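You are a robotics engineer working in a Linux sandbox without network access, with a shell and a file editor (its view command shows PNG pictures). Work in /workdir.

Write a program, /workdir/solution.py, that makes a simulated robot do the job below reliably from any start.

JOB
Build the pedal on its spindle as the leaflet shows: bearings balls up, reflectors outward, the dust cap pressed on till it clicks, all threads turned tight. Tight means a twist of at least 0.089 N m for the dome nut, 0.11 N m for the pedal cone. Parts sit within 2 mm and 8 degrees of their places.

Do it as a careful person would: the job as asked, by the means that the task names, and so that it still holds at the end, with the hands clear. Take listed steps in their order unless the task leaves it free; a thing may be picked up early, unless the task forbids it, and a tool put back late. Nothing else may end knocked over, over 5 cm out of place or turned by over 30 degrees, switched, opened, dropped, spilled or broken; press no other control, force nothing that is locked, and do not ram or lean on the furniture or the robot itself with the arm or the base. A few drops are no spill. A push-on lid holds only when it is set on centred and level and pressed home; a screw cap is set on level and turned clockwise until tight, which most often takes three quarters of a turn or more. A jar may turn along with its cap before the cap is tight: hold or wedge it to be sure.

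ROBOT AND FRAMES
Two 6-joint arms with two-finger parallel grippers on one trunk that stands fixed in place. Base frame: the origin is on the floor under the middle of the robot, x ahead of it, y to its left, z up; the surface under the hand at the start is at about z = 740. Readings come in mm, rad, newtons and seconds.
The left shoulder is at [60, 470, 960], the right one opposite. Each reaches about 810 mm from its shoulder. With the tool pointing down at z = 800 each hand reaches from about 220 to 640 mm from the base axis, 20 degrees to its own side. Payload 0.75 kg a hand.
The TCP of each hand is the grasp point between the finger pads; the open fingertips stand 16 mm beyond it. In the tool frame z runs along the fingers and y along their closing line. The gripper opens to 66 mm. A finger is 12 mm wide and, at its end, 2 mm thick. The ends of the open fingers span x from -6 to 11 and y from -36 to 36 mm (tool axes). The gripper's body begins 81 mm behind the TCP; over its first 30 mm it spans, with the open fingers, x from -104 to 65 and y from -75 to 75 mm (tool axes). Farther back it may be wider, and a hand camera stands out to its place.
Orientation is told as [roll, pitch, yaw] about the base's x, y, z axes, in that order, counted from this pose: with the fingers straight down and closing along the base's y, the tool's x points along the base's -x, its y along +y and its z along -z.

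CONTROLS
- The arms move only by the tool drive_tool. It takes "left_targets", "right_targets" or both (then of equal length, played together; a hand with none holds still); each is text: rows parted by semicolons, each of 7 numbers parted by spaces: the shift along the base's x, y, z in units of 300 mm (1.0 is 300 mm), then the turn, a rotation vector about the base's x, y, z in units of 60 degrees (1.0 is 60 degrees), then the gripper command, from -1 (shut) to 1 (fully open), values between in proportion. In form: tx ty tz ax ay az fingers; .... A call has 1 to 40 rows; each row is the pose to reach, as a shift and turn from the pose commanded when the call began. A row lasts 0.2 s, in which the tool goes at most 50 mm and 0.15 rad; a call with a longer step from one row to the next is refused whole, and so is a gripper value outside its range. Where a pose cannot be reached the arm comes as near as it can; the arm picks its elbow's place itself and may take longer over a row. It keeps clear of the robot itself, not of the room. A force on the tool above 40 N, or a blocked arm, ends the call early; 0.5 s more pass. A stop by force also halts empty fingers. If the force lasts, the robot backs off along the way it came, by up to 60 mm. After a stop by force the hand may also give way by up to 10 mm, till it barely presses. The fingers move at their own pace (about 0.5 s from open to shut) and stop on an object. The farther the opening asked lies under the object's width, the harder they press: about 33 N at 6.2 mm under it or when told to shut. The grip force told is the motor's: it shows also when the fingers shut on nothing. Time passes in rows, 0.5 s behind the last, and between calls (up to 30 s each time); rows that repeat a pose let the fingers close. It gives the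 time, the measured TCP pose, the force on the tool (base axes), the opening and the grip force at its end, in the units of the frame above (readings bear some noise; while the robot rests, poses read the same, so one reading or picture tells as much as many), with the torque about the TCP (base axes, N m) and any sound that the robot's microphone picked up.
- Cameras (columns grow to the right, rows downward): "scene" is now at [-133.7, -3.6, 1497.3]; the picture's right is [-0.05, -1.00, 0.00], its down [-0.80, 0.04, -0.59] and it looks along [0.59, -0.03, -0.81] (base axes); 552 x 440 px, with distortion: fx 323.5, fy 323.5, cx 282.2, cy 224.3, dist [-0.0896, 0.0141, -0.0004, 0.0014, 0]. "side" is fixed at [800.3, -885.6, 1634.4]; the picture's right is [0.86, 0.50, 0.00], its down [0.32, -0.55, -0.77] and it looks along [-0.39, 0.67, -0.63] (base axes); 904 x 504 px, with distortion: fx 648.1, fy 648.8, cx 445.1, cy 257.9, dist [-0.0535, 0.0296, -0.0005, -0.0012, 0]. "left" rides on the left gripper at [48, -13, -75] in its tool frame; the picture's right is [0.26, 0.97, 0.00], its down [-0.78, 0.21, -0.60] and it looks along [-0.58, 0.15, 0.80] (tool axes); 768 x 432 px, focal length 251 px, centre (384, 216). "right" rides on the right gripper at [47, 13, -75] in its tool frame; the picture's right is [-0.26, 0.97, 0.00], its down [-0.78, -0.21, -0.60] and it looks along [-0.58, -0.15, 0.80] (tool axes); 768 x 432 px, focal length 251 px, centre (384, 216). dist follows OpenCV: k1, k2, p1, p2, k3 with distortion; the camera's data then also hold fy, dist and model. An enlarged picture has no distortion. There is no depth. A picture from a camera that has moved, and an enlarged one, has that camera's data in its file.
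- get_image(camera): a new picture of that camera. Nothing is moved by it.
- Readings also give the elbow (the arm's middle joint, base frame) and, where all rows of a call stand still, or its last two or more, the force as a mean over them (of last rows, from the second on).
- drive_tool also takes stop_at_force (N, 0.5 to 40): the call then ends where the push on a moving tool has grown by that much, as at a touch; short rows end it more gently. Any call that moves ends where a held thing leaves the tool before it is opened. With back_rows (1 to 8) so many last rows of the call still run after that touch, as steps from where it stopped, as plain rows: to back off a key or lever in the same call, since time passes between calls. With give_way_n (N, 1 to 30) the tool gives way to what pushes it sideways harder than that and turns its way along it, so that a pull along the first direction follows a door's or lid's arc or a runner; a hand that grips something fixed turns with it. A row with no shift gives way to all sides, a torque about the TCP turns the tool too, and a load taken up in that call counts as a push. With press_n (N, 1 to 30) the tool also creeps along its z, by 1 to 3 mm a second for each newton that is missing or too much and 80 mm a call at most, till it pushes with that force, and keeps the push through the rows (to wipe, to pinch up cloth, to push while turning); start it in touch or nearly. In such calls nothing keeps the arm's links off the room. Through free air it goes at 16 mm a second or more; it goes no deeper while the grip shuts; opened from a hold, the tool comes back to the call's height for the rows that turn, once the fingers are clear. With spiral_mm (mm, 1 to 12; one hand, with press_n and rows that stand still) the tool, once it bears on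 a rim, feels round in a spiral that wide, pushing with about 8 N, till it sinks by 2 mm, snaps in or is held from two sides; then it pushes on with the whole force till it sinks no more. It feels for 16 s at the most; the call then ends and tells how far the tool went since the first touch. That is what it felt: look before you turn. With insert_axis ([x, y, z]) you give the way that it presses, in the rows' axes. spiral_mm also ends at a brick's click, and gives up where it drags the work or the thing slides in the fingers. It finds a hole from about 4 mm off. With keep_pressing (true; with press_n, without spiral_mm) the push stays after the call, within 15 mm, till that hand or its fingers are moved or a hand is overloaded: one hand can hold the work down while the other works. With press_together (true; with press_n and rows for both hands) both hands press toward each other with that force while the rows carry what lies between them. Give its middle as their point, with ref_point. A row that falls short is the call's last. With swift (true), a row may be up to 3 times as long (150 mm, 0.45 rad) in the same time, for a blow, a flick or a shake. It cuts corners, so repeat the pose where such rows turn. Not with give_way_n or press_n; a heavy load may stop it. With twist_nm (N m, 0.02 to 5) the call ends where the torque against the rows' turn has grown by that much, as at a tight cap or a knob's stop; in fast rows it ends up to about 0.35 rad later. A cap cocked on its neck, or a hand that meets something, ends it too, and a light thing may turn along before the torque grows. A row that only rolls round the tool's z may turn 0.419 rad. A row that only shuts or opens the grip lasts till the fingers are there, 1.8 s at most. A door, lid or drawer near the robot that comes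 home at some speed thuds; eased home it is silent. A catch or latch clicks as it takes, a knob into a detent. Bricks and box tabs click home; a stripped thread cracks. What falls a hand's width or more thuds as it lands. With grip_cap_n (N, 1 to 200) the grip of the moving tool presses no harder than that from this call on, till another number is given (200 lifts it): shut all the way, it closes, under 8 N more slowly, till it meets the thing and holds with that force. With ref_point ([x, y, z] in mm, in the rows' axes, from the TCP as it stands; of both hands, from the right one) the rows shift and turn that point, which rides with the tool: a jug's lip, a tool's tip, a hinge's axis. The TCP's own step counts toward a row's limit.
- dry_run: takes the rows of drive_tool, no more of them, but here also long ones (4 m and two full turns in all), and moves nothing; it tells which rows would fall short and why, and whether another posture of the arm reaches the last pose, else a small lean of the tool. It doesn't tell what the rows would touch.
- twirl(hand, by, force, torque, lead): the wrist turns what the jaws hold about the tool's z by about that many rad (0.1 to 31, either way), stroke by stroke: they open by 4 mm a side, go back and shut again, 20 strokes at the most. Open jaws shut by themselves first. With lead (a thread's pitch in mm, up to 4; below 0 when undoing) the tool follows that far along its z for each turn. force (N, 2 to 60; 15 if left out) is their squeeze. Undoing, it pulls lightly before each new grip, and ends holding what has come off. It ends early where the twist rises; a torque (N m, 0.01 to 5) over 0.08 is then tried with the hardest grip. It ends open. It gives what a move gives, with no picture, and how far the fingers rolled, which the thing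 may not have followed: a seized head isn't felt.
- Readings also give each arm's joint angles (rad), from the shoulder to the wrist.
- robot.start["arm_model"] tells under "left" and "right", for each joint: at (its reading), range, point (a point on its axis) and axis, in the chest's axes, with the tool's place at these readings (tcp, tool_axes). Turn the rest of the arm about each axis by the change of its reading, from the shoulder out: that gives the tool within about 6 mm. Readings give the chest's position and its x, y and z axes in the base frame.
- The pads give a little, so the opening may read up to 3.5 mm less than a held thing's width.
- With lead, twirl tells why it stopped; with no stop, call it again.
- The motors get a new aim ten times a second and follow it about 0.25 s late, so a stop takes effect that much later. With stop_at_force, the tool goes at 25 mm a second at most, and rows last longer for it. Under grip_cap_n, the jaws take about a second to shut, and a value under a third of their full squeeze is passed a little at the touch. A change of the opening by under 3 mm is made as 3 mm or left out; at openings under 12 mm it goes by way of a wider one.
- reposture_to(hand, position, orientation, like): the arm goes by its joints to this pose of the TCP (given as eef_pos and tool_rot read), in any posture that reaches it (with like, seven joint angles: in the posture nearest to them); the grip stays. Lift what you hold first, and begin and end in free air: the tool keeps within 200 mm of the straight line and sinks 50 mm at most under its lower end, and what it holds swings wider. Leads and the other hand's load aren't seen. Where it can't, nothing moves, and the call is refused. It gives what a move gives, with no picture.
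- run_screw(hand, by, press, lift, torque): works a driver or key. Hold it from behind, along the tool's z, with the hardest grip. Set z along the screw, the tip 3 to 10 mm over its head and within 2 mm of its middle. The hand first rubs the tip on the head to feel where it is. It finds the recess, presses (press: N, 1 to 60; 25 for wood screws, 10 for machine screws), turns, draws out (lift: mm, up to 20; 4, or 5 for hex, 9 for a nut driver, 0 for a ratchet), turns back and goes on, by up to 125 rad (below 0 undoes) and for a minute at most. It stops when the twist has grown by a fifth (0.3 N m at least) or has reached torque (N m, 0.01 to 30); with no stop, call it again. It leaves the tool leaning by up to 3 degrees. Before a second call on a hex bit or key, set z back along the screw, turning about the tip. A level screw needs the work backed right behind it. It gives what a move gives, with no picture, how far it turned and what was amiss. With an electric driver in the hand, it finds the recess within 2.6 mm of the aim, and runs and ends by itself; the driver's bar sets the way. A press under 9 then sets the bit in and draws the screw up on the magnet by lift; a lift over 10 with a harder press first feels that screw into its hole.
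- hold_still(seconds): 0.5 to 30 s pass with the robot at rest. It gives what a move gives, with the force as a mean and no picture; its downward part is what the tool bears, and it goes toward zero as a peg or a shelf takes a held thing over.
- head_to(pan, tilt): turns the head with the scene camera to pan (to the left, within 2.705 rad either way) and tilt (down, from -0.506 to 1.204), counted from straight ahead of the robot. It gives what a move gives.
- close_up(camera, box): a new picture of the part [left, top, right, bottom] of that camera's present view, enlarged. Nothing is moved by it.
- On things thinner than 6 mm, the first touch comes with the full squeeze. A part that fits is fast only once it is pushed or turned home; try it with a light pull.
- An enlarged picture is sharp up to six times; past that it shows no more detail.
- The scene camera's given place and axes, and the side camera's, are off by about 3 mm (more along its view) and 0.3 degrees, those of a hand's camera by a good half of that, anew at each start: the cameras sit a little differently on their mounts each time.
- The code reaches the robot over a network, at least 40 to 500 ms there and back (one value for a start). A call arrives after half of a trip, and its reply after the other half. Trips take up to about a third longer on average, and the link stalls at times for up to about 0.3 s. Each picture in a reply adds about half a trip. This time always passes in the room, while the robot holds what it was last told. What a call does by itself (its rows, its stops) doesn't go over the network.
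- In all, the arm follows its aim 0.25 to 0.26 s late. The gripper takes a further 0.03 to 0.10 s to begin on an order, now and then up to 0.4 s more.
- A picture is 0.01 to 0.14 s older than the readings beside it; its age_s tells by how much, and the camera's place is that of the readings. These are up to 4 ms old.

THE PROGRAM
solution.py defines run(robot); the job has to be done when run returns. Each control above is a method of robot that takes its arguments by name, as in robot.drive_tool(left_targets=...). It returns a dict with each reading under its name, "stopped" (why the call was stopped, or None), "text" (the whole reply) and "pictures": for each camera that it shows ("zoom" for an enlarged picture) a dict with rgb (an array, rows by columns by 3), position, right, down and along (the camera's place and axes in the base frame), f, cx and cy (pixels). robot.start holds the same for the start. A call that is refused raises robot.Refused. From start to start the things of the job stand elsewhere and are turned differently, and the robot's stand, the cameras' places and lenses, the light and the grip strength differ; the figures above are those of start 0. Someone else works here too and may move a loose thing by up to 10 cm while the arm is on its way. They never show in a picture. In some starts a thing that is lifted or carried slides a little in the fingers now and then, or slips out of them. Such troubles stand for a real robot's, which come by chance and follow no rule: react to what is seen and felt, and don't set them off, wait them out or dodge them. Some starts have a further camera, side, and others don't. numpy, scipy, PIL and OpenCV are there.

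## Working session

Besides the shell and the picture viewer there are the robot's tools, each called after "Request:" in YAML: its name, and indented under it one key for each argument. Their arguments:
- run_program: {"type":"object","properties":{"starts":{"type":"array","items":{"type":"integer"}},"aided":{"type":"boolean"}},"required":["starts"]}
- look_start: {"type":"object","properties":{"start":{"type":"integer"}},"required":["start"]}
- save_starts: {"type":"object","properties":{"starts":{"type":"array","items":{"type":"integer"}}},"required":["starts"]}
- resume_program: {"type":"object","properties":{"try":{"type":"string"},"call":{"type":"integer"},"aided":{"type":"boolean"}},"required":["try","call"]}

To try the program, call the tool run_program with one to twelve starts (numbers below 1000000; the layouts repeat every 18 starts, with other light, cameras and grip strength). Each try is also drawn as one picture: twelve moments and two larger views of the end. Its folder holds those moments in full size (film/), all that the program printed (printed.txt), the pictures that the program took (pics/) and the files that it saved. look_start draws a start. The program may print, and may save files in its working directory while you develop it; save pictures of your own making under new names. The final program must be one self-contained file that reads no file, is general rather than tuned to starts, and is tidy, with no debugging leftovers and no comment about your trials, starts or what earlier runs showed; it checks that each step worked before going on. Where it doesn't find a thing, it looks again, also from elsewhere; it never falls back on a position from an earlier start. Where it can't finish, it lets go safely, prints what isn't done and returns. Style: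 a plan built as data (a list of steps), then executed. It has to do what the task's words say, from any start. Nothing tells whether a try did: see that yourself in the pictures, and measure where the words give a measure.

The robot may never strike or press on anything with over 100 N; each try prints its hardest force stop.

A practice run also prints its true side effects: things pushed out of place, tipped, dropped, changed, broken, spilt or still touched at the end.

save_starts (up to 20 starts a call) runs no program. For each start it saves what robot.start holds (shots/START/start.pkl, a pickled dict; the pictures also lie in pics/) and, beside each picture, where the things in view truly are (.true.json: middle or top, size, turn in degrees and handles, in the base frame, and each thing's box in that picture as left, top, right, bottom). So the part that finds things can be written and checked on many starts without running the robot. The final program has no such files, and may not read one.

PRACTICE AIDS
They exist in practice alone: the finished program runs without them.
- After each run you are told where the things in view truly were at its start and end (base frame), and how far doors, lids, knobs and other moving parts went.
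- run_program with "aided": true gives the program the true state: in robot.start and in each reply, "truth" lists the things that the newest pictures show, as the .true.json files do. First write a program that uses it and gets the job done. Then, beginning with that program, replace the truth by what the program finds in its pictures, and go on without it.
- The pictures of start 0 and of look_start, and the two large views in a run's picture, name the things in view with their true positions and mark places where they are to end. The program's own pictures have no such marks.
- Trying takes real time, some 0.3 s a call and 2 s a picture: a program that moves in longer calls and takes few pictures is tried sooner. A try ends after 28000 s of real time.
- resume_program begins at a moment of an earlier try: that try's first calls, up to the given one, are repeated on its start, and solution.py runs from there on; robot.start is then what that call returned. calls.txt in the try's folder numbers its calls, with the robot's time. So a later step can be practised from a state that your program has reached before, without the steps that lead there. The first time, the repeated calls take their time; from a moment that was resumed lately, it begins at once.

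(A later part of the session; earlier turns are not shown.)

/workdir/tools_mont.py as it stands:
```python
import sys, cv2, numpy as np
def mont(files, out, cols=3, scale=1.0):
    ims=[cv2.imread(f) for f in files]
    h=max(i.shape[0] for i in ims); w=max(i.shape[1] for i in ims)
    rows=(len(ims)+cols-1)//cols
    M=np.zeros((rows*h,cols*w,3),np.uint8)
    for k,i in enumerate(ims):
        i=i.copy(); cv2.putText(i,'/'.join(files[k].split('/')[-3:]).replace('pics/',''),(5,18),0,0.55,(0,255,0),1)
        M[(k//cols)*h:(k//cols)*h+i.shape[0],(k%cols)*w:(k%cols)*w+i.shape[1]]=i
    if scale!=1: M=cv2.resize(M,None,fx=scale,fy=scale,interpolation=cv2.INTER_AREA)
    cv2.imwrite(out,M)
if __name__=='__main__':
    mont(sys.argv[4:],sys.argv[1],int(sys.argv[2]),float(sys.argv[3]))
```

View /workdir/v/a.png

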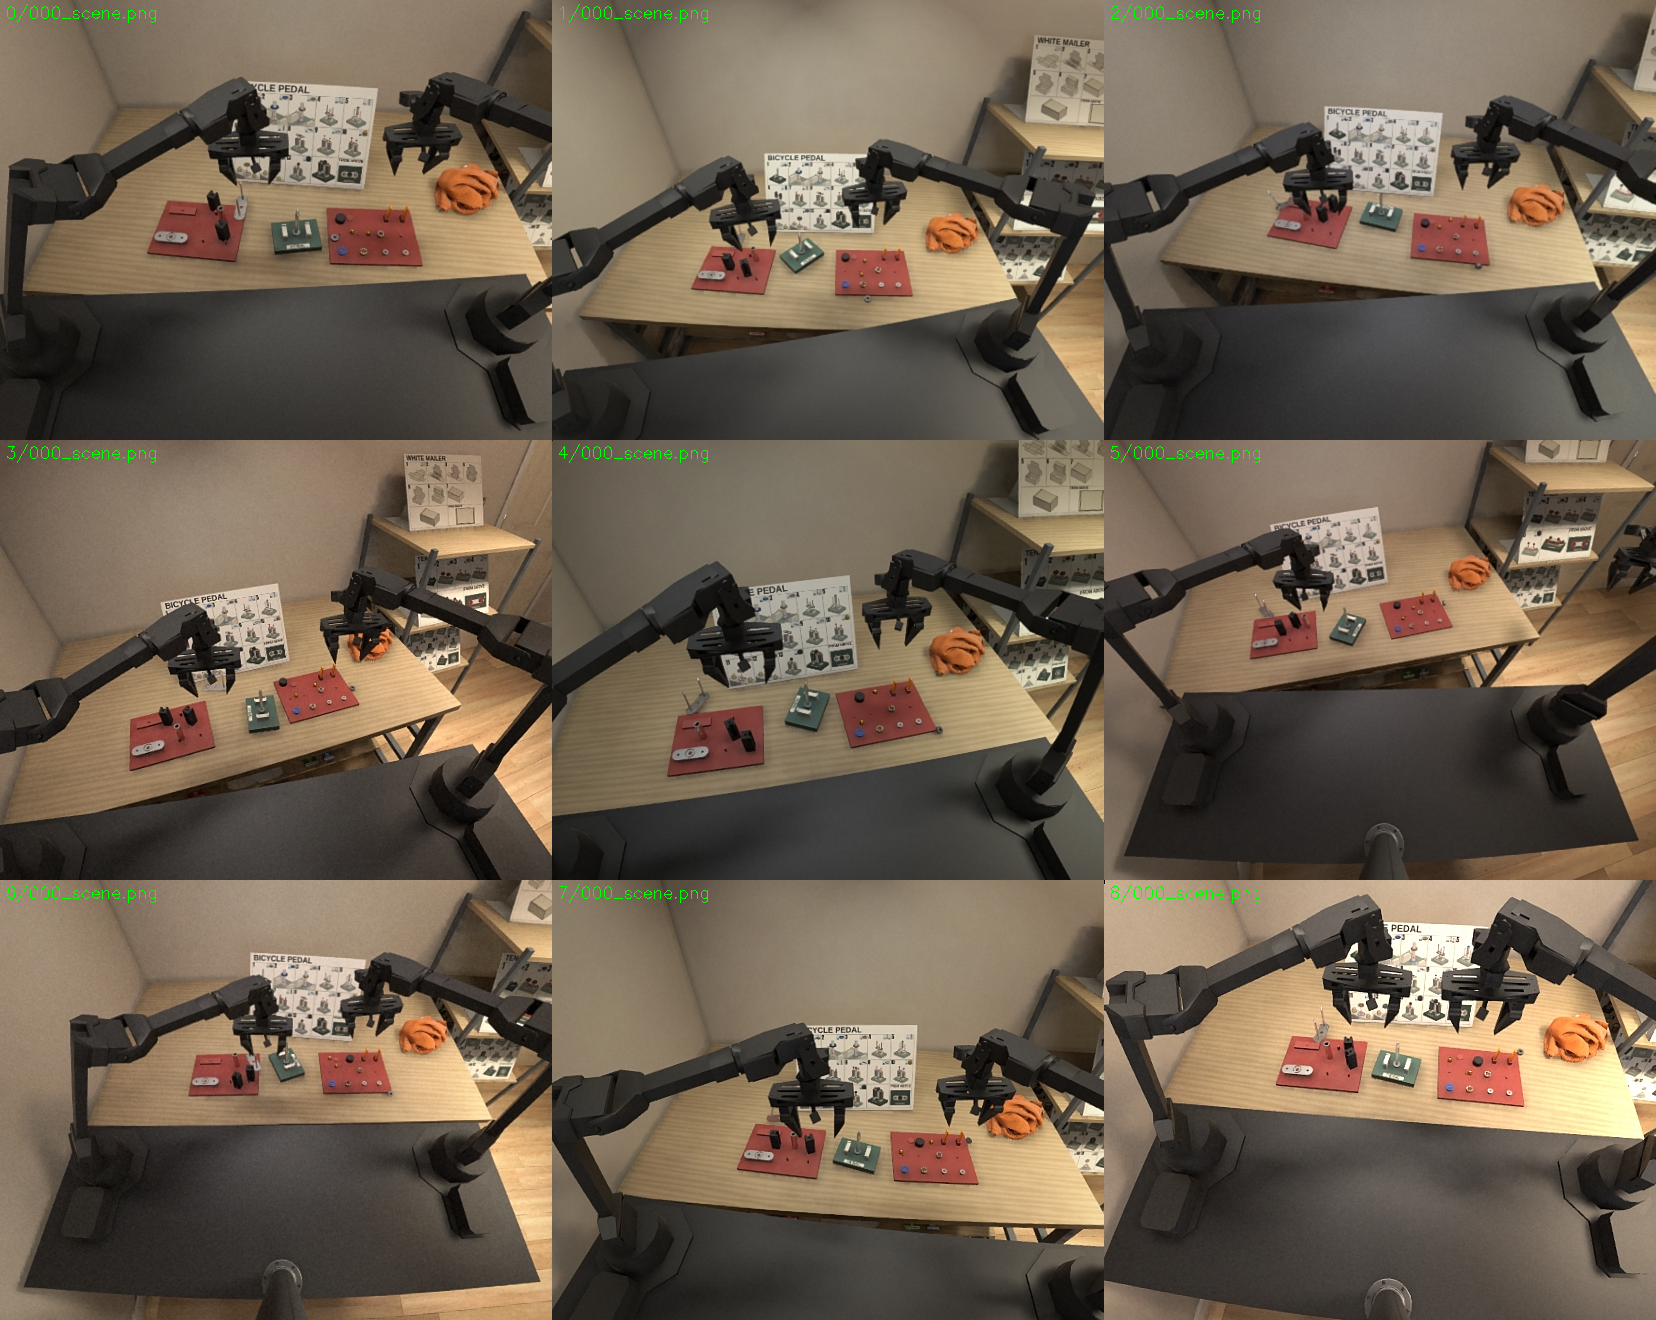

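View /workdir/v/b.png

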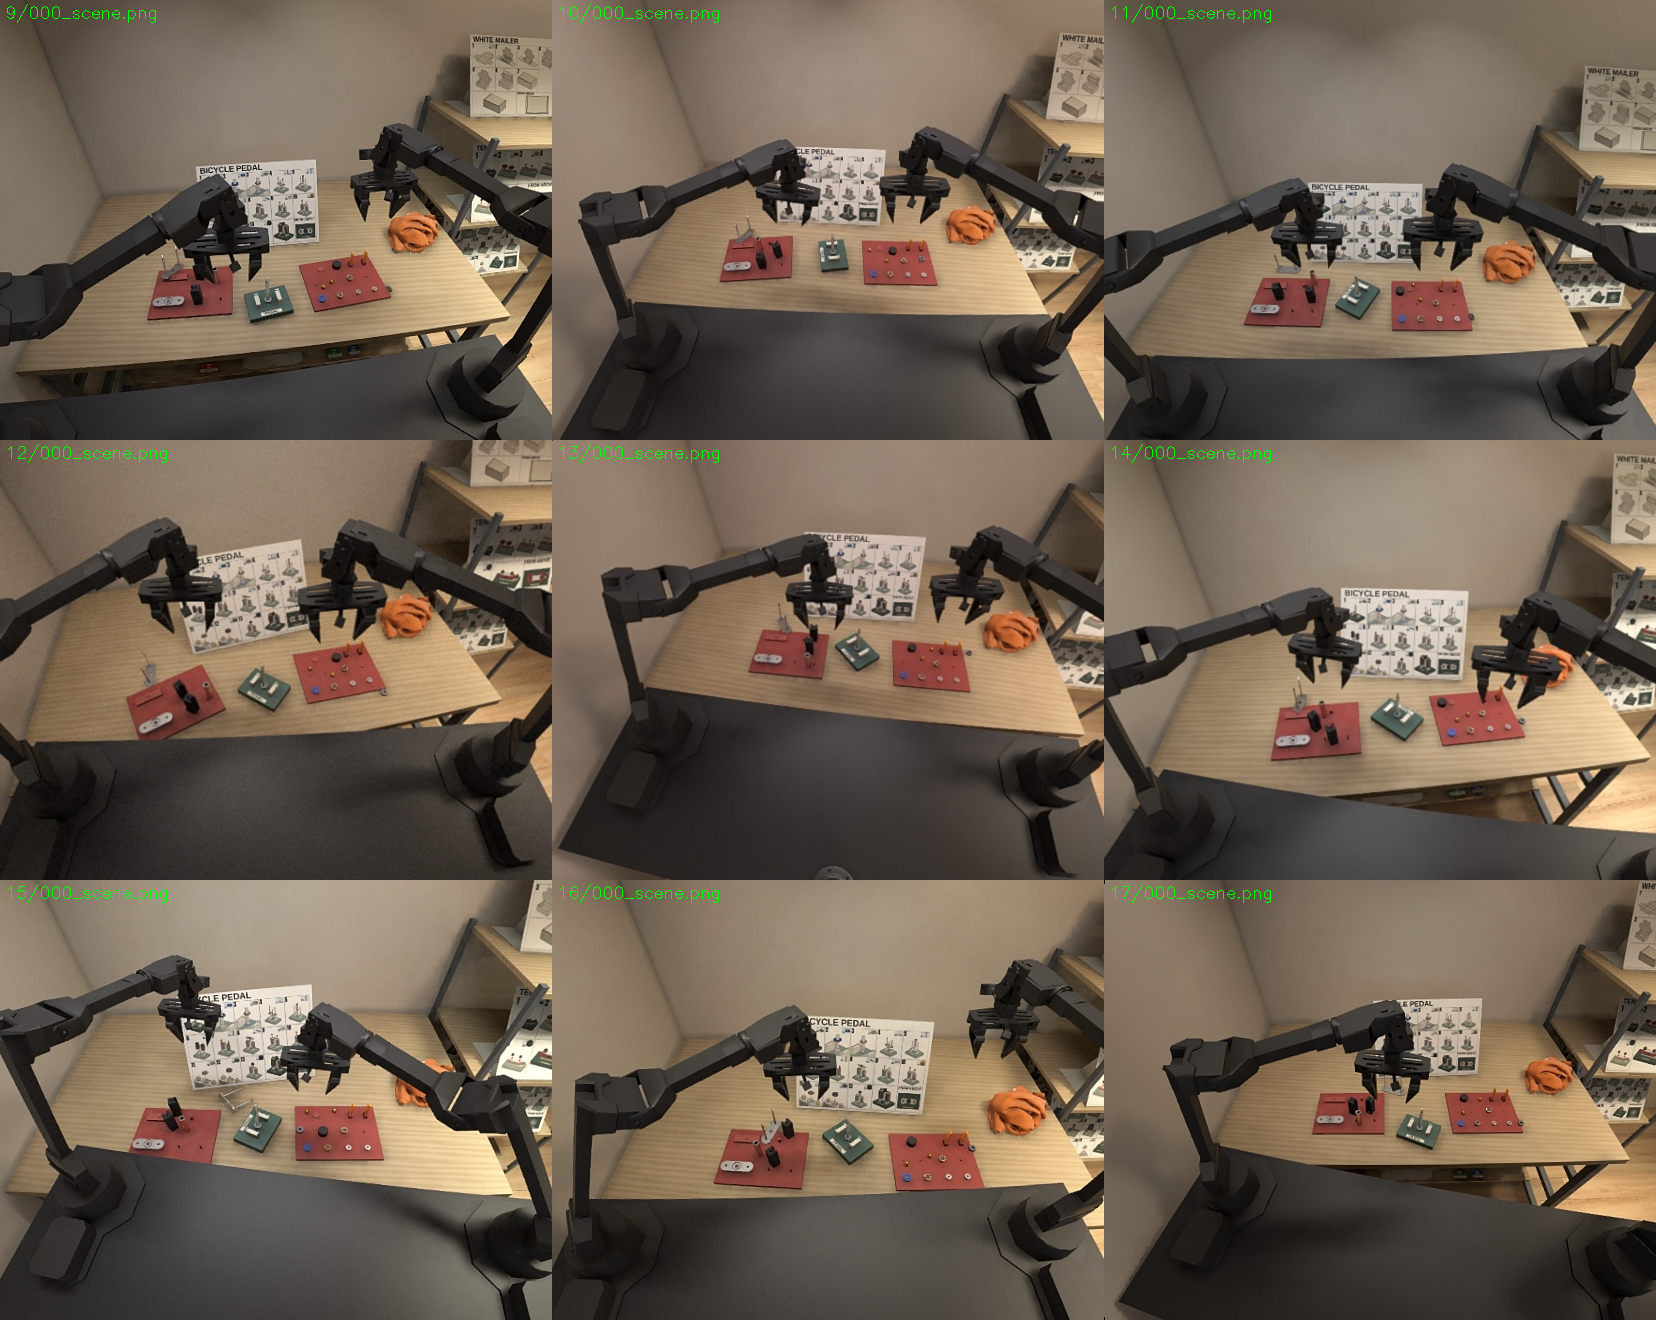

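```bash
cd /workdir; cat > solution.py <<'E'
import numpy as np, cv2, pickle
from scipy.spatial.transform import Rotation as Rot
def rows(d, rv=(0,0,0), g=1, n=None):
    d=np.array(d,float); rv=np.array(rv,float)
    n=n or max(1,int(np.ceil(max(np.linalg.norm(d)/40, np.linalg.norm(rv)/0.13))))
    return ';'.join(' '.join(f'{x:.5f}' for x in [*(d*k/n/300),*(rv*k/n/(np.pi/3)),g]) for k in range(1,n+1))
def run(robot):
    s=robot.start
    print(s.keys()); print(s.get('truth'))
    r=robot.drive_tool(left_targets=rows(np.array([350,400,1000])-s['left_eef_pos'],n=12), right_targets=rows(np.array([350,-400,1000])-s['right_eef_pos'],n=12))
    print(r['text'], r.keys(), r['pictures'].keys())
    r=robot.close_up(camera='scene', box=[225,75,385,200]); print(r['text'], r.keys(), {k:(v if k!='rgb' else v.shape) for k,v in r['pictures']['zoom'].items()})
    r=robot.close_up(camera='scene', box=[140,175,270,270])
    r=robot.close_up(camera='scene', box=[260,195,335,265])
    r=robot.close_up(camera='scene', box=[320,195,430,275])
    r=robot.drive_tool(right_targets=rows(np.array([450,-60,1000])-np.array([350,-400,1000]),rv=(0,-0.0,0),n=12))
    print(r['text'])
    r=robot.drive_tool(right_targets=rows((0,0,0),rv=(0,-0.5,0)))
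    print(r['text'])
    r=robot.get_image(camera='right')
    print(r['text'])
    for b in ([200,0,568,216],[0,0,384,216],[384,0,768,216]):
        robot.close_up(camera='right',box=b)
E
```

```text
(no output)
```

Request:
run_program:
  starts: [0]
  aided: true

```text
start 0: the program ran to its end; ended at 10 s after 11 calls; force stops 0; side effects: none; picture: runs/002_start0/film.png
truly, at the start (base frame, mm): pedal spindle middle [371.0, -68.0, 805.0], turned -86.0 degrees; blue seal middle [313.0, -188.0, 758.0], turned -95.0 degrees; pedal bearing middle [308.0, -245.0, 760.0], turned -95.0 degrees; studded end plate middle [484.0, 87.0, 789.0], turned -7.0 degrees; pedal barrel middle [431.0, 136.0, 782.0], turned 151.0 degrees; rubber tread block middle [378.0, 132.0, 782.0], turned 58.0 degrees; amber reflector middle [418.0, -334.0, 779.0], turned -95.0 degrees; rubber tread block middle [484.0, 163.0, 782.0], turned -27.0 degrees; amber reflector middle [413.0, -382.0, 779.0], turned -95.0 degrees; outer end plate middle [379.0, 280.0, 762.0], turned -99.0 degrees; pedal washer middle [303.0, -305.0, 759.0], turned -95.0 degrees; pedal washer middle [298.0, -359.0, 759.0], turned -95.0 degrees; pedal bearing middle [362.0, -305.0, 760.0], turned -95.0 degrees; dome nut middle [369.0, -272.0, 756.0], turned -50.0 degrees; dome nut middle [376.0, -228.0, 756.0], turned -180.0 degrees; pedal cone middle [358.0, -175.0, 753.0], turned 104.0 degrees
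truly, at the end (base frame, mm): pedal spindle middle [371.0, -68.0, 805.0], turned -86.0 degrees; blue seal middle [313.0, -188.0, 758.0], turned -95.0 degrees; pedal bearing middle [308.0, -245.0, 760.0], turned -95.0 degrees; studded end plate middle [484.0, 87.0, 789.0], turned -7.0 degrees; pedal barrel middle [431.0, 136.0, 782.0], turned 151.0 degrees; rubber tread block middle [378.0, 132.0, 782.0], turned 58.0 degrees; amber reflector middle [418.0, -334.0, 779.0], turned -95.0 degrees; rubber tread block middle [484.0, 163.0, 782.0], turned -27.0 degrees; amber reflector middle [413.0, -382.0, 779.0], turned -95.0 degrees; outer end plate middle [379.0, 280.0, 762.0], turned -99.0 degrees; pedal washer middle [303.0, -305.0, 759.0], turned -95.0 degrees; pedal washer middle [298.0, -359.0, 759.0], turned -95.0 degrees; pedal bearing middle [362.0, -305.0, 760.0], turned -95.0 degrees; dome nut middle [369.0, -272.0, 756.0], turned -50.0 degrees; dome nut middle [376.0, -228.0, 756.0], turned -180.0 degrees; pedal cone middle [358.0, -175.0, 753.0], turned 104.0 degrees
'right_eef_pos', 'right_tool_rot', 'right_wrist_force', 'right_wrist_torque', 'right_finger_gap', 'right_gripper_force', 'right_joint angles', 'right_elbow', "left joints allow a turn about the tool's z of", "right joints allow a turn about the tool's z of", 'chest position', 'chest axes', 'head pan, tilt', 'truth', 'pictures']) dict_keys([])
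3.36 times; it has an f, cx and cy of its own dict_keys(['stopped', 'text', '3.36 times; it has an f, cx and cy of its own', 'truth', 'pictures']) {'position': array([-133.7,   -3.6, 1497.3]), 'right': array([-0.049 , -0.9988,  0.    ]), 'down': array([-0.8047,  0.0395, -0.5923]), 'along': array([ 0.5916, -0.029 , -0.8057]), 'f': 1088.4, 'cx': 197.0, 'cy': 520.2, 'age_s': 0.045, 'rgb': (443, 552, 3)}
time_s: 7.3
left_eef_pos: [351.3, 399.6, 1004.0]
left_tool_rot: [0.004, 0.023, 0.0]
left_wrist_force: [13.7, -4.0, 3.6]
left_wrist_torque: [0.15, 0.33, -0.02]
left_finger_gap: 66.0
left_gripper_force: 0.2
left_joint angles: [0.237, -0.161, 0.0, 1.939, 0.002, 1.386, 0.236]
left_elbow: [71.0, 466.9, 1266.1]
right_eef_pos: [446.3, -71.6, 1000.3]
right_tool_rot: [-0.002, 0.0, 0.005]
right_wrist_force: [-7.3, -9.8, -2.9]
right_wrist_torque: [0.28, -0.19, 0.05]
right_finger_gap: 66.0
right_gripper_force: 0.0
right_joint angles: [0.801, 0.915, 0.0, 0.302, -0.002, 1.927, 0.796]
right_elbow: [250.8, -273.0, 1095.9]
right hand out of reach, approached as far as the arm can: row 12 (row 12: the arm is stretched; short by 11.0 mm and 0.0 rad)
right joints allow a turn about the tool's z of: [2.269, -3.84]
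chest position: [-0.1, 0.1, 959.9]
chest axes: [[1.0, 0.0, 0.0], [0.0, 1.0, 0.0], [0.0, 0.0, 1.0]]
head pan, tilt: [-0.049, 0.937]
time_s: 8.8
left_eef_pos: [351.3, 399.6, 1004.0]
left_tool_rot: [0.004, 0.023, 0.0]
left_wrist_force: [12.8, -4.0, 3.3]
left_wrist_torque: [0.12, 0.33, -0.01]
left_finger_gap: 66.0
left_gripper_force: 0.1
left_joint angles: [0.237, -0.161, 0.0, 1.939, 0.002, 1.386, 0.236]
left_elbow: [71.0, 466.9, 1266.1]
right_eef_pos: [447.4, -70.0, 977.7]
right_tool_rot: [-0.038, -0.462, 0.021]
right_wrist_force: [12.1, 17.4, 2.2]
right_wrist_torque: [-0.13, 0.23, -0.1]
right_finger_gap: 66.0
right_gripper_force: 0.0
right_joint angles: [0.937, 0.539, 0.0, 1.133, -0.41, 1.234, 1.014]
right_elbow: [182.2, -305.2, 1187.0]
right joints allow a turn about the tool's z of: [1.92, -4.014]
chest position: [-0.1, 0.1, 959.9]
chest axes: [[1.0, 0.0, 0.0], [0.0, 1.0, 0.0], [0.0, 0.0, 1.0]]
head pan, tilt: [-0.049, 0.937]
taken
```

```bash
cd /workdir; ls -R runs/002_start0; cat runs/002_start0/calls.txt; head -c 5000 runs/002_start0/printed.txt
```

```text
runs/002_start0:
calls.txt
film
film.png
pics
printed.txt
solution.py

runs/002_start0/film:
00_0s.png
01_0s.png
02_0s.png
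03_7s.png
04_7s.png
05_7s.png
06_7s.png
07_7s.png
08_7s.png
09_10s.png
10_10s.png
11_10s.png

runs/002_start0/pics:
000_left.json
000_left.png
000_right.json
000_right.png
000_scene.json
000_scene.png
000_side.json
000_side.png
002_zoom.json
002_zoom.png
003_zoom.json
003_zoom.png
004_zoom.json
004_zoom.png
005_zoom.json
005_zoom.png
009_right.json
009_right.png
010_zoom.json
010_zoom.png
011_zoom.json
011_zoom.png
012_zoom.json
012_zoom.png
1 3.1 s drive_tool
2 3.3 s close_up
3 3.5 s close_up
4 3.8 s close_up
5 4.0 s close_up
6 7.3 s drive_tool
7 8.8 s drive_tool
8 9.0 s get_image
9 9.3 s close_up
10 9.5 s close_up
11 9.8 s close_up
dict_keys(['stopped', 'text', 'time_s', 'left_eef_pos', 'left_tool_rot', 'left_wrist_force', 'left_wrist_torque', 'left_finger_gap', 'left_gripper_force', 'left_joint angles', 'left_elbow', 'right_eef_pos', 'right_tool_rot', 'right_wrist_force', 'right_wrist_torque', 'right_finger_gap', 'right_gripper_force', 'right_joint angles', 'right_elbow', 'chest position', 'chest axes', 'head pan, tilt', 'truth', 'pictures', 'arm_model'])
[{'name': 'pedal spindle', 'centre': [371.0, -68.0, 805.0], 'size': [130.0, 96.0, 129.0], 'yaw': -86.0, 'tilt': 0, 'foot_top_z': [740.0, 869.0]}, {'name': 'blue seal', 'centre': [313.0, -188.0, 758.0], 'size': [24.0, 23.0, 3.0], 'yaw': -95.0, 'tilt': 0, 'foot_top_z': [757.0, 760.0]}, {'name': 'pedal bearing', 'centre': [308.0, -245.0, 760.0], 'size': [21.0, 20.0, 5.0], 'yaw': -95.0, 'tilt': 0, 'foot_top_z': [757.0, 762.0]}, {'name': 'studded end plate', 'centre': [484.0, 87.0, 789.0], 'size': [95.0, 31.0, 81.0], 'yaw': -7.0, 'tilt': 0, 'foot_top_z': [749.0, 830.0]}, {'name': 'pedal barrel', 'centre': [431.0, 136.0, 782.0], 'size': [18.0, 17.0, 66.0], 'yaw': 151.0, 'tilt': 0, 'foot_top_z': [749.0, 815.0]}, {'name': 'rubber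 tread block', 'centre': [378.0, 132.0, 782.0], 'size': [25.0, 24.0, 66.0], 'yaw': 58.0, 'tilt': 0, 'foot_top_z': [749.0, 815.0]}, {'name': 'amber reflector', 'centre': [418.0, -334.0, 779.0], 'size': [4.0, 13.0, 60.0], 'yaw': -95.0, 'tilt': 0, 'foot_top_z': [749.0, 809.0]}, {'name': 'rubber tread block', 'centre': [484.0, 163.0, 782.0], 'size': [25.0, 24.0, 66.0], 'yaw': -27.0, 'tilt': 0, 'foot_top_z': [749.0, 815.0]}, {'name': 'amber reflector', 'centre': [413.0, -382.0, 779.0], 'size': [4.0, 13.0, 60.0], 'yaw': -95.0, 'tilt': 0, 'foot_top_z': [749.0, 809.0]}, {'name': 'outer end plate', 'centre': [379.0, 280.0, 762.0], 'size': [95.0, 31.0, 7.0], 'yaw': -99.0, 'tilt': 0, 'foot_top_z': [759.0, 766.0]}, {'name': 'pedal washer', 'centre': [303.0, -305.0, 759.0], 'size': [16.0, 16.0, 2.0], 'yaw': -95.0, 'tilt': 0, 'foot_top_z': [758.0, 760.0]}, {'name': 'pedal washer', 'centre': [298.0, -359.0, 759.0], 'size': [16.0, 16.0, 2.0], 'yaw': -95.0, 'tilt': 0, 'foot_top_z': [758.0, 760.0]}, {'name': 'pedal bearing', 'centre': [362.0, -305.0, 760.0], 'size': [21.0, 20.0, 5.0], 'yaw': -95.0, 'tilt': 0, 'foot_top_z': [757.0, 762.0]}, {'name': 'dome nut', 'centre': [369.0, -272.0, 756.0], 'size': [13.0, 15.0, 14.0], 'yaw': -50.0, 'tilt': 0, 'foot_top_z': [749.0, 763.0]}, {'name': 'dome nut', 'centre': [376.0, -228.0, 756.0], 'size': [13.0, 15.0, 14.0], 'yaw': -180.0, 'tilt': 0, 'foot_top_z': [749.0, 763.0]}, {'name': 'pedal cone', 'centre': [358.0, -175.0, 753.0], 'size': [22.0, 21.0, 9.0], 'yaw': 104.0, 'tilt': 0, 'foot_top_z': [749.0, 758.0]}]
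time_s: 3.1
left_eef_pos: [351.5, 398.4, 1004.2]
left_tool_rot: [0.004, 0.023, -0.002]
left_wrist_force: [12.9, -4.2, 3.4]
left_wrist_torque: [0.14, 0.3, 0.01]
left_finger_gap: 66.0
left_gripper_force: 0.1
left_joint angles: [0.239, -0.159, 0.0, 1.937, 0.002, 1.386, 0.237]
left_elbow: [71.0, 466.9, 1266.1]
right_eef_pos: [350.5, -398.9, 997.3]
right_tool_rot: [-0.003, 0.023, 0.0]
right_wrist_force: [11.1, 3.9, 2.5]
right_wrist_torque: [-0.08, 0.37, -0.02]
right_finger_gap: 66.0
right_gripper_force: 0.0
right_joint angles: [0.239, -0.157, 0.0, 1.96, 0.003, 1.363, 0.237]
right_elbow: [71.0, -467.1, 1266.0]
left joints allow a turn about the tool's z of: [3.142, -2.793]
right joints allow a turn about the tool's z of: [2.793, -3.142]
chest position: [-0.1, 0.1, 959.9]
chest axes: [[1.0, 0.0, 0.0], [0.0, 1.0, 0.0], [0.0, 0.0, 1.0]]
head pan, tilt: [-0.049, 0.937] dict_keys(['stopped', 'text', 'time_s', 'left_eef_pos', 'left_tool_rot', 'left_wrist_force', 'left_wrist_torque', 'left_finger_gap', 'left_gripper_force', 'left_joint angles', 'left_elbow', 'right_eef_pos', 'right_tool_rot', 'right_wrist_force', 'right_wrist_torque', 'right_finger_gap', 'right_gripper_force', 'right_joint angles', 'right_elbow', "left joints allow a turn about the tool's z of", "right joints allow a turn about the tool's z of", 'chest position', 'chest axes', 'head pan, tilt', 'truth', 'pictures']) dict_keys([])
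3.36 times; it has an f, cx and cy of its own dict_keys(['stopped', 'text', '3.36 times; it has an f, cx and cy of its own', 'truth', 'pictures']) {'position': array([-133.7,   -3.6, 1497.3]), 'right': array([-0.049 , -0.9988,  0.    ]), 'down': array([-0.8047,  0.0395, -0.5923]), 'along': array([ 0.5916, -0.029 , -0.8057]), 'f': 1088.4, 'cx': 197.0, 'cy': 520.2, 'age_s': 0.045, 'rgb': (443, 552, 3)}
time_s: 7.3
left_eef_pos: [351.3, 399.6, 1004.0]
left_tool_rot: [0.004, 0.023, 0.0]
left_wrist_force: [13.7, -4.0, 3.6]
left_wrist_torque: [0.15, 0.33, -0.02]
left_finger_gap: 66.0
left_gripper_force: 0.2
left_joint angles: [0.237, -0.161, 0.0, 1.939, 0.002, 1.386, 0.236]
left_elbow: [71.0, 466.9, 1266.1]
right_eef_pos: [446.3, -71.6, 1000.3]
right_tool_rot: [-0.002, 0.0, 0.005]
right_wrist_force: [-7.3, -9.8, -2.9]
right_wrist_torque: [0.28, -0.19, 0.05]
right_
```

```bash
cd /workdir; cat > up.py <<'E'
import sys,cv2
i=cv2.imread(sys.argv[1]); s=float(sys.argv[2])
if len(sys.argv)>3:
    a,b,c,d=map(int,sys.argv[3:7]); i=i[b:d,a:c]
cv2.imwrite('/workdir/v/up.png',cv2.resize(i,None,fx=s,fy=s,interpolation=cv2.INTER_CUBIC))
E
python3 up.py runs/002_start0/pics/002_zoom.png 2.5; python3 tools_mont.py v/a.png 3 1 runs/002_start0/pics/00{3,4,5}_zoom.png;  python3 tools_mont.py v/b.png 2 1 runs/002_start0/pics/009_right.png runs/002_start0/pics/01?_zoom.png
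```

```text
(no output)
```

View /workdir/v/up.png

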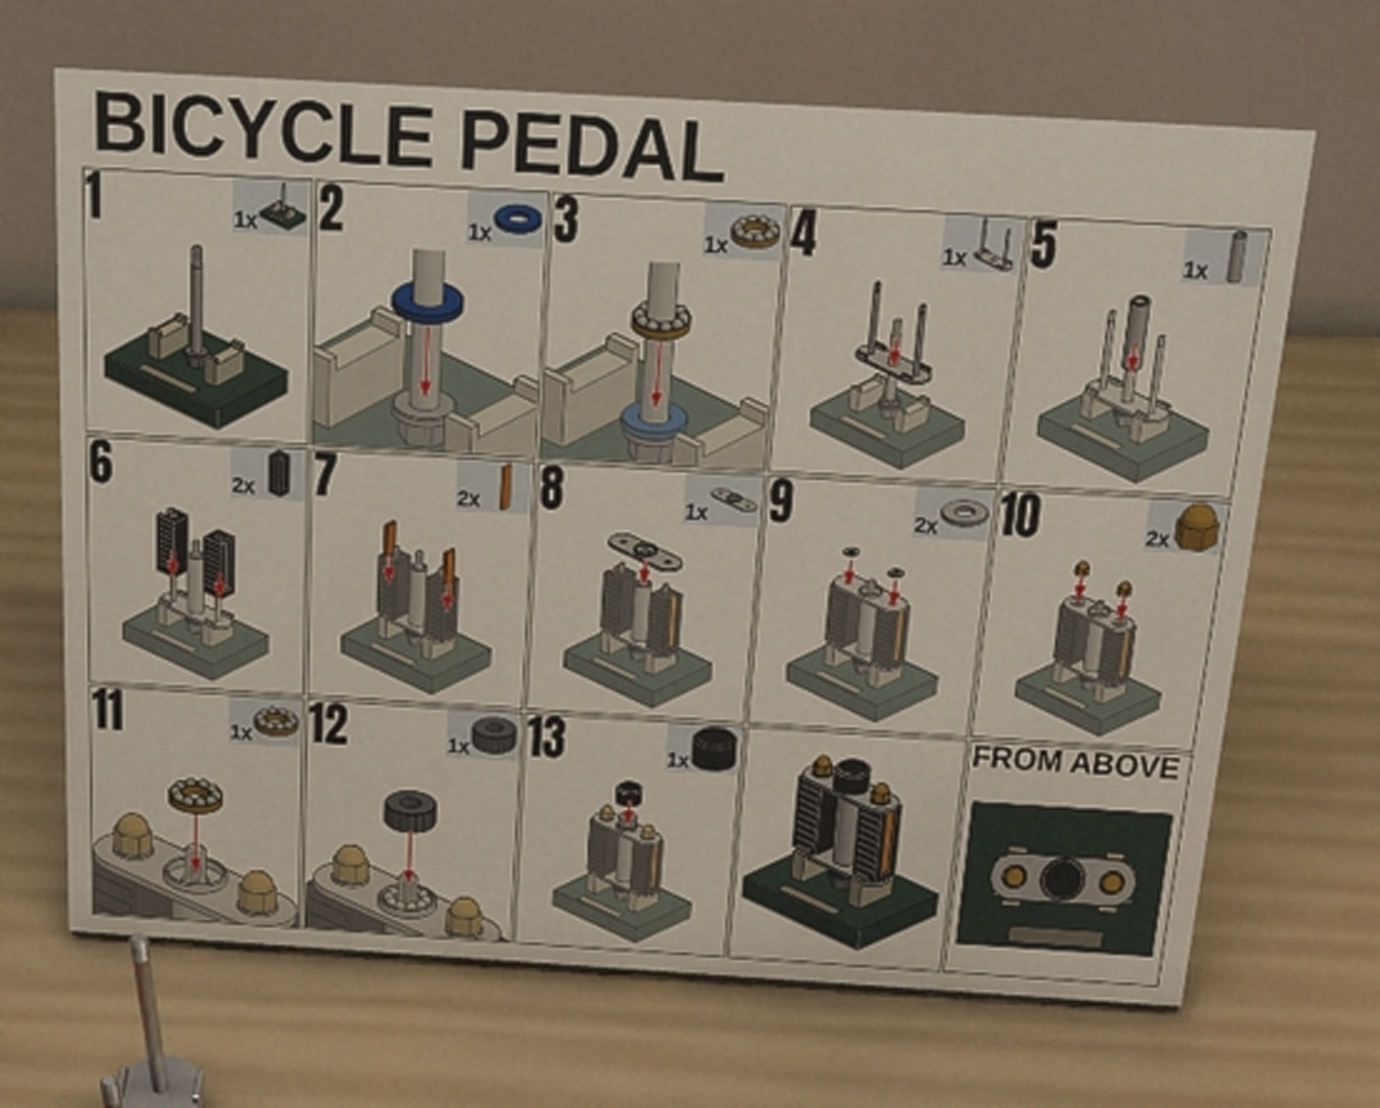

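View /workdir/v/a.png

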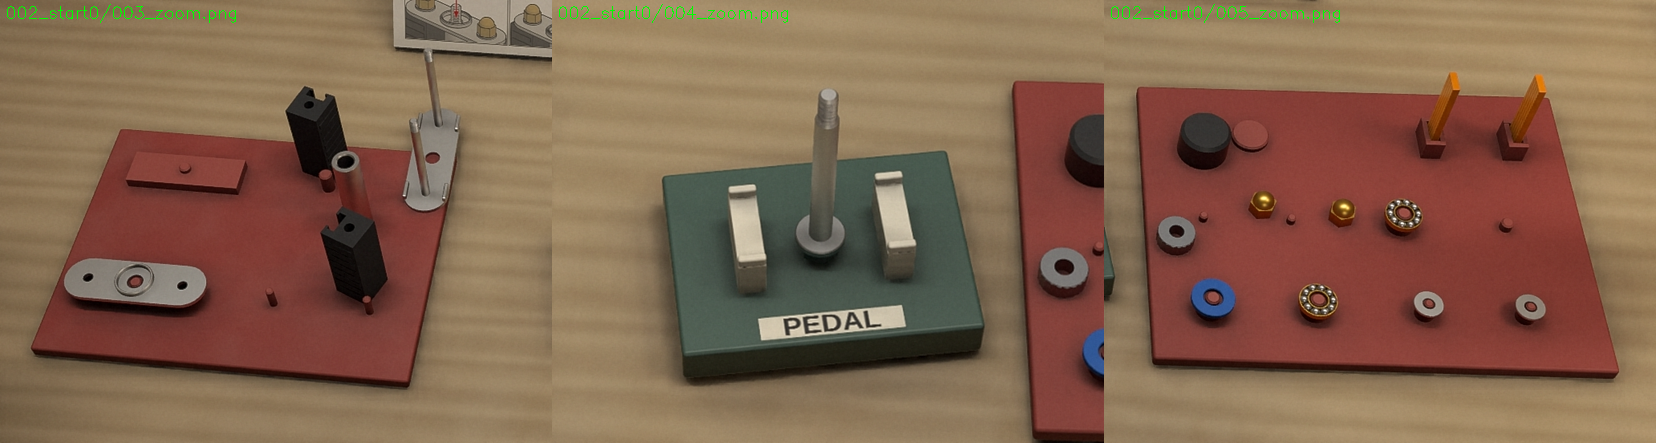

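View /workdir/v/b.png

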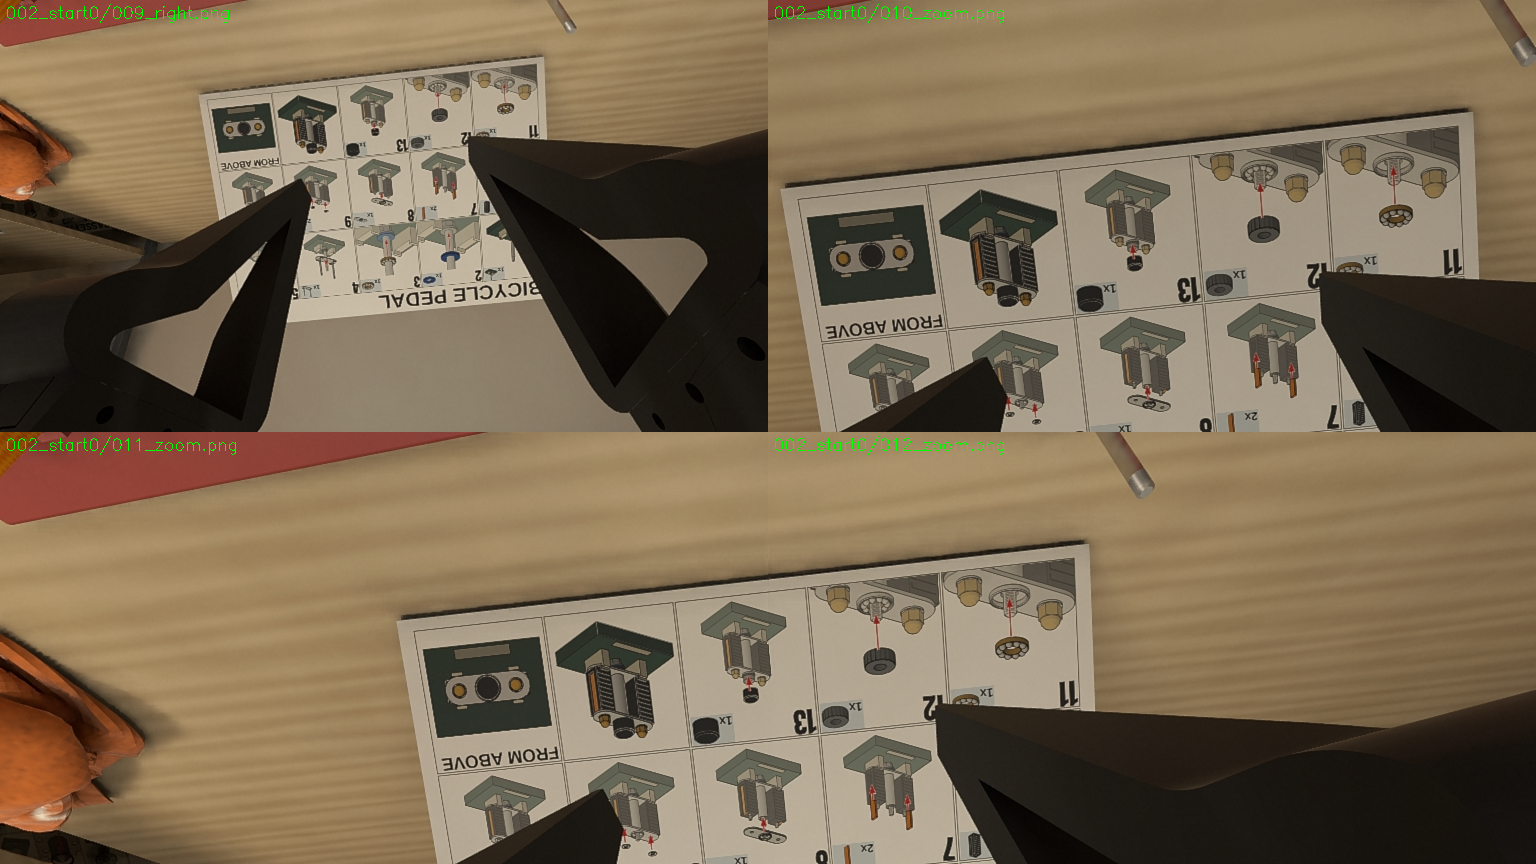

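```bash
cd /workdir; python3 - <<'E'
import json,pickle,numpy as np
for s in range(18):
    d=json.load(open(f'/workdir/shots/{s}/pics/000_scene.true.json'))
    print(s,[(t['name'],t['tilt'],t['centre'],t['size'],t['foot_top_z']) for t in d['things'] if t['tilt']!=0], set(k for t in d['things'] for k in t)-{'name','centre','size','yaw','tilt','foot_top_z','box'}, len(d['things']))
    print('    L',[(t['name'].split()[-1],int(np.hypot(t['centre'][0]-60,t['centre'][1]-470))) for t in d['things'] if t['name'].split()[-1] in('spindle','plate','barrel','block')],'R',int(np.hypot(d['things'][0]['centre'][0]-60,d['things'][0]['centre'][1]+470)), max([(int(np.hypot(t['centre'][0]-60,t['centre'][1]+470)),t['name']) for t in d['things'] if t['name'].split()[-1] not in('spindle','plate','barrel','block')]))
E
python3 -c "import torch" ; python3 -c "import numba"; pip list 2>/dev/null; which gcc cc g++
```

```text
0 [] set() 16
    L [('spindle', 621), ('plate', 571), ('barrel', 499), ('block', 464), ('block', 523), ('plate', 371)] R 508 (419, 'pedal cone')
1 [('studded end plate', 6, [642.0, 215.0, 785.0], [95.0, 31.0, 81.0], [740.0, 831.0])] set() 16
    L [('spindle', 669), ('plate', 635), ('barrel', 567), ('block', 505), ('block', 506), ('plate', 452)] R 649 (463, 'dome nut')
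2 [('studded end plate', 18, [614.0, 316.0, 791.0], [95.0, 31.0, 81.0], [738.0, 845.0]), ('pedal cone', 90, [301.0, -326.0, 750.0], [22.0, 21.0, 9.0], [737.0, 764.0])] set() 16
    L [('spindle', 689), ('plate', 575), ('barrel', 531), ('block', 614), ('block', 558), ('plate', 479)] R 634 (473, 'dome nut')
3 [] set() 16
    L [('spindle', 661), ('plate', 669), ('barrel', 442), ('block', 474), ('block', 506), ('plate', 369)] R 571 (545, 'amber reflector')
4 [('studded end plate', 6, [518.0, 292.0, 785.0], [95.0, 31.0, 81.0], [739.0, 830.0]), ('pedal cone', 38, [296.0, -386.0, 750.0], [22.0, 21.0, 9.0], [737.0, 762.0])] set() 16
    L [('spindle', 628), ('plate', 491), ('barrel', 388), ('block', 433), ('block', 435), ('plate', 329)] R 573 (459, 'dome nut')
5 [('studded end plate', 7, [584.0, 470.0, 785.0], [95.0, 31.0, 81.0], [739.0, 831.0]), ('pedal cone', 90, [608.0, -269.0, 750.0], [22.0, 21.0, 9.0], [736.0, 765.0])] set() 16
    L [('spindle', 543), ('plate', 524), ('barrel', 471), ('block', 463), ('block', 415), ('plate', 353)] R 723 (625, 'amber reflector')
6 [('pedal cone', 35, [338.0, -392.0, 750.0], [22.0, 21.0, 9.0], [739.0, 760.0])] set() 16
    L [('spindle', 640), ('plate', 562), ('barrel', 510), ('block', 450), ('block', 503), ('plate', 384)] R 605 (520, 'dome nut')
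7 [('studded end plate', 100, [605.0, 296.0, 749.0], [95.0, 31.0, 81.0], [727.0, 772.0]), ('pedal cone', 30, [546.0, -354.0, 749.0], [22.0, 21.0, 9.0], [739.0, 760.0])] set() 16
    L [('spindle', 598), ('plate', 572), ('barrel', 470), ('block', 437), ('block', 496), ('plate', 374)] R 614 (535, 'dome nut')
8 [('studded end plate', 7, [523.0, 278.0, 786.0], [95.0, 31.0, 81.0], [740.0, 832.0])] set() 16
    L [('spindle', 557), ('plate', 501), ('barrel', 429), ('block', 481), ('block', 455), ('plate', 332)] R 594 (503, 'dome nut')
9 [('studded end plate', 17, [609.0, 245.0, 791.0], [95.0, 31.0, 81.0], [738.0, 844.0]), ('pedal cone', 43, [422.0, -440.0, 750.0], [22.0, 21.0, 9.0], [738.0, 762.0])] set() 16
    L [('spindle', 639), ('plate', 593), ('barrel', 600), ('block', 513), ('block', 592), ('plate', 467)] R 553 (495, 'amber reflector')
10 [('studded end plate', 12, [526.0, 374.0, 788.0], [95.0, 31.0, 81.0], [739.0, 838.0])] set() 16
    L [('spindle', 582), ('plate', 475), ('barrel', 429), ('block', 375), ('block', 442), ('plate', 327)] R 621 (538, 'dome nut')
11 [('pedal cone', 42, [338.0, -286.0, 750.0], [22.0, 21.0, 9.0], [740.0, 761.0])] set() 16
    L [('spindle', 531), ('plate', 510), ('barrel', 483), ('block', 386), ('block', 426), ('plate', 324)] R 655 (542, 'dome nut')
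12 [] set() 16
    L [('spindle', 537), ('plate', 393), ('barrel', 402), ('block', 341), ('block', 355), ('plate', 244)] R 584 (515, 'dome nut')
13 [('studded end plate', 7, [551.0, 288.0, 785.0], [95.0, 31.0, 81.0], [739.0, 831.0]), ('pedal cone', 180, [509.0, -392.0, 744.0], [22.0, 21.0, 9.0], [740.0, 749.0])] set() 16
    L [('spindle', 608), ('plate', 523), ('barrel', 437), ('block', 480), ('block', 529), ('plate', 359)] R 617 (488, 'dome nut')
14 [('studded end plate', 11, [511.0, 379.0, 789.0], [95.0, 31.0, 81.0], [740.0, 838.0])] set() 16
    L [('spindle', 586), ('plate', 460), ('barrel', 442), ('block', 395), ('block', 395), ('plate', 320)] R 681 (598, 'amber reflector')
15 [('studded end plate', 100, [455.0, 235.0, 749.0], [95.0, 31.0, 81.0], [727.0, 772.0])] set() 16
    L [('spindle', 434), ('plate', 459), ('barrel', 278), ('block', 318), ('block', 267), ('plate', 187)] R 677 (600, 'dome nut')
16 [] set() 16
    L [('spindle', 631), ('plate', 480), ('barrel', 400), ('block', 415), ('block', 507), ('plate', 328)] R 520 (338, 'dome nut')
17 [] set() 16
    L [('spindle', 571), ('plate', 624), ('barrel', 420), ('block', 443), ('block', 487), ('plate', 361)] R 601 (608, 'dome nut')Traceback (most recent call last):
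  File "<string>", line 1, in <module>
    import torch
ModuleNotFoundError: No module named 'torch'
Traceback (most recent call last):
  File "<string>", line 1, in <module>
    import numba
ModuleNotFoundError: No module named 'numba'
which: no gcc in (/usr/local/sbin:/usr/local/bin:/usr/sbin:/usr/bin:/sbin:/bin)
which: no cc in (/usr/local/sbin:/usr/local/bin:/usr/sbin:/usr/bin:/sbin:/bin)
which: no g++ in (/usr/local/sbin:/usr/local/bin:/usr/sbin:/usr/bin:/sbin:/bin)
```

Request:
look_start:
  start: 15

```text
time_s: 0.0
left_eef_pos: [454.5, 319.6, 988.9]
left_tool_rot: [0.007, 0.014, -0.003]
left_wrist_force: [0.3, 0.0, 0.7]
left_wrist_torque: [0.0, 0.06, 0.0]
left_finger_gap: 66.0
left_gripper_force: 0.1
left_joint angles: [0.365, 0.239, 0.0, 1.494, -0.002, 1.424, 0.361]
left_elbow: [181.1, 424.1, 1237.0]
right_eef_pos: [353.5, -3.4, 959.8]
right_tool_rot: [-0.012, 0.007, 0.0]
right_wrist_force: [0.4, 0.3, 0.0]
right_wrist_torque: [0.0, -0.03, 0.03]
right_finger_gap: 66.0
right_gripper_force: 0.0
right_joint angles: [1.011, 0.796, 0.0, 0.667, 0.0, 1.693, 1.009]
right_elbow: [196.0, -253.0, 1127.0]
chest position: [-0.1, 0.1, 959.9]
chest axes: [[1.0, -0.0004, 0.0], [0.0004, 1.0, 0.0], [0.0, 0.0, 1.0]]
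head pan, tilt: [0.127, 0.908]
pictures: runs/003_start15/pics/000_scene.png, runs/003_start15/pics/000_right.png, runs/003_start15/pics/000_left.png, runs/003_start15/pics/000_side.png
```

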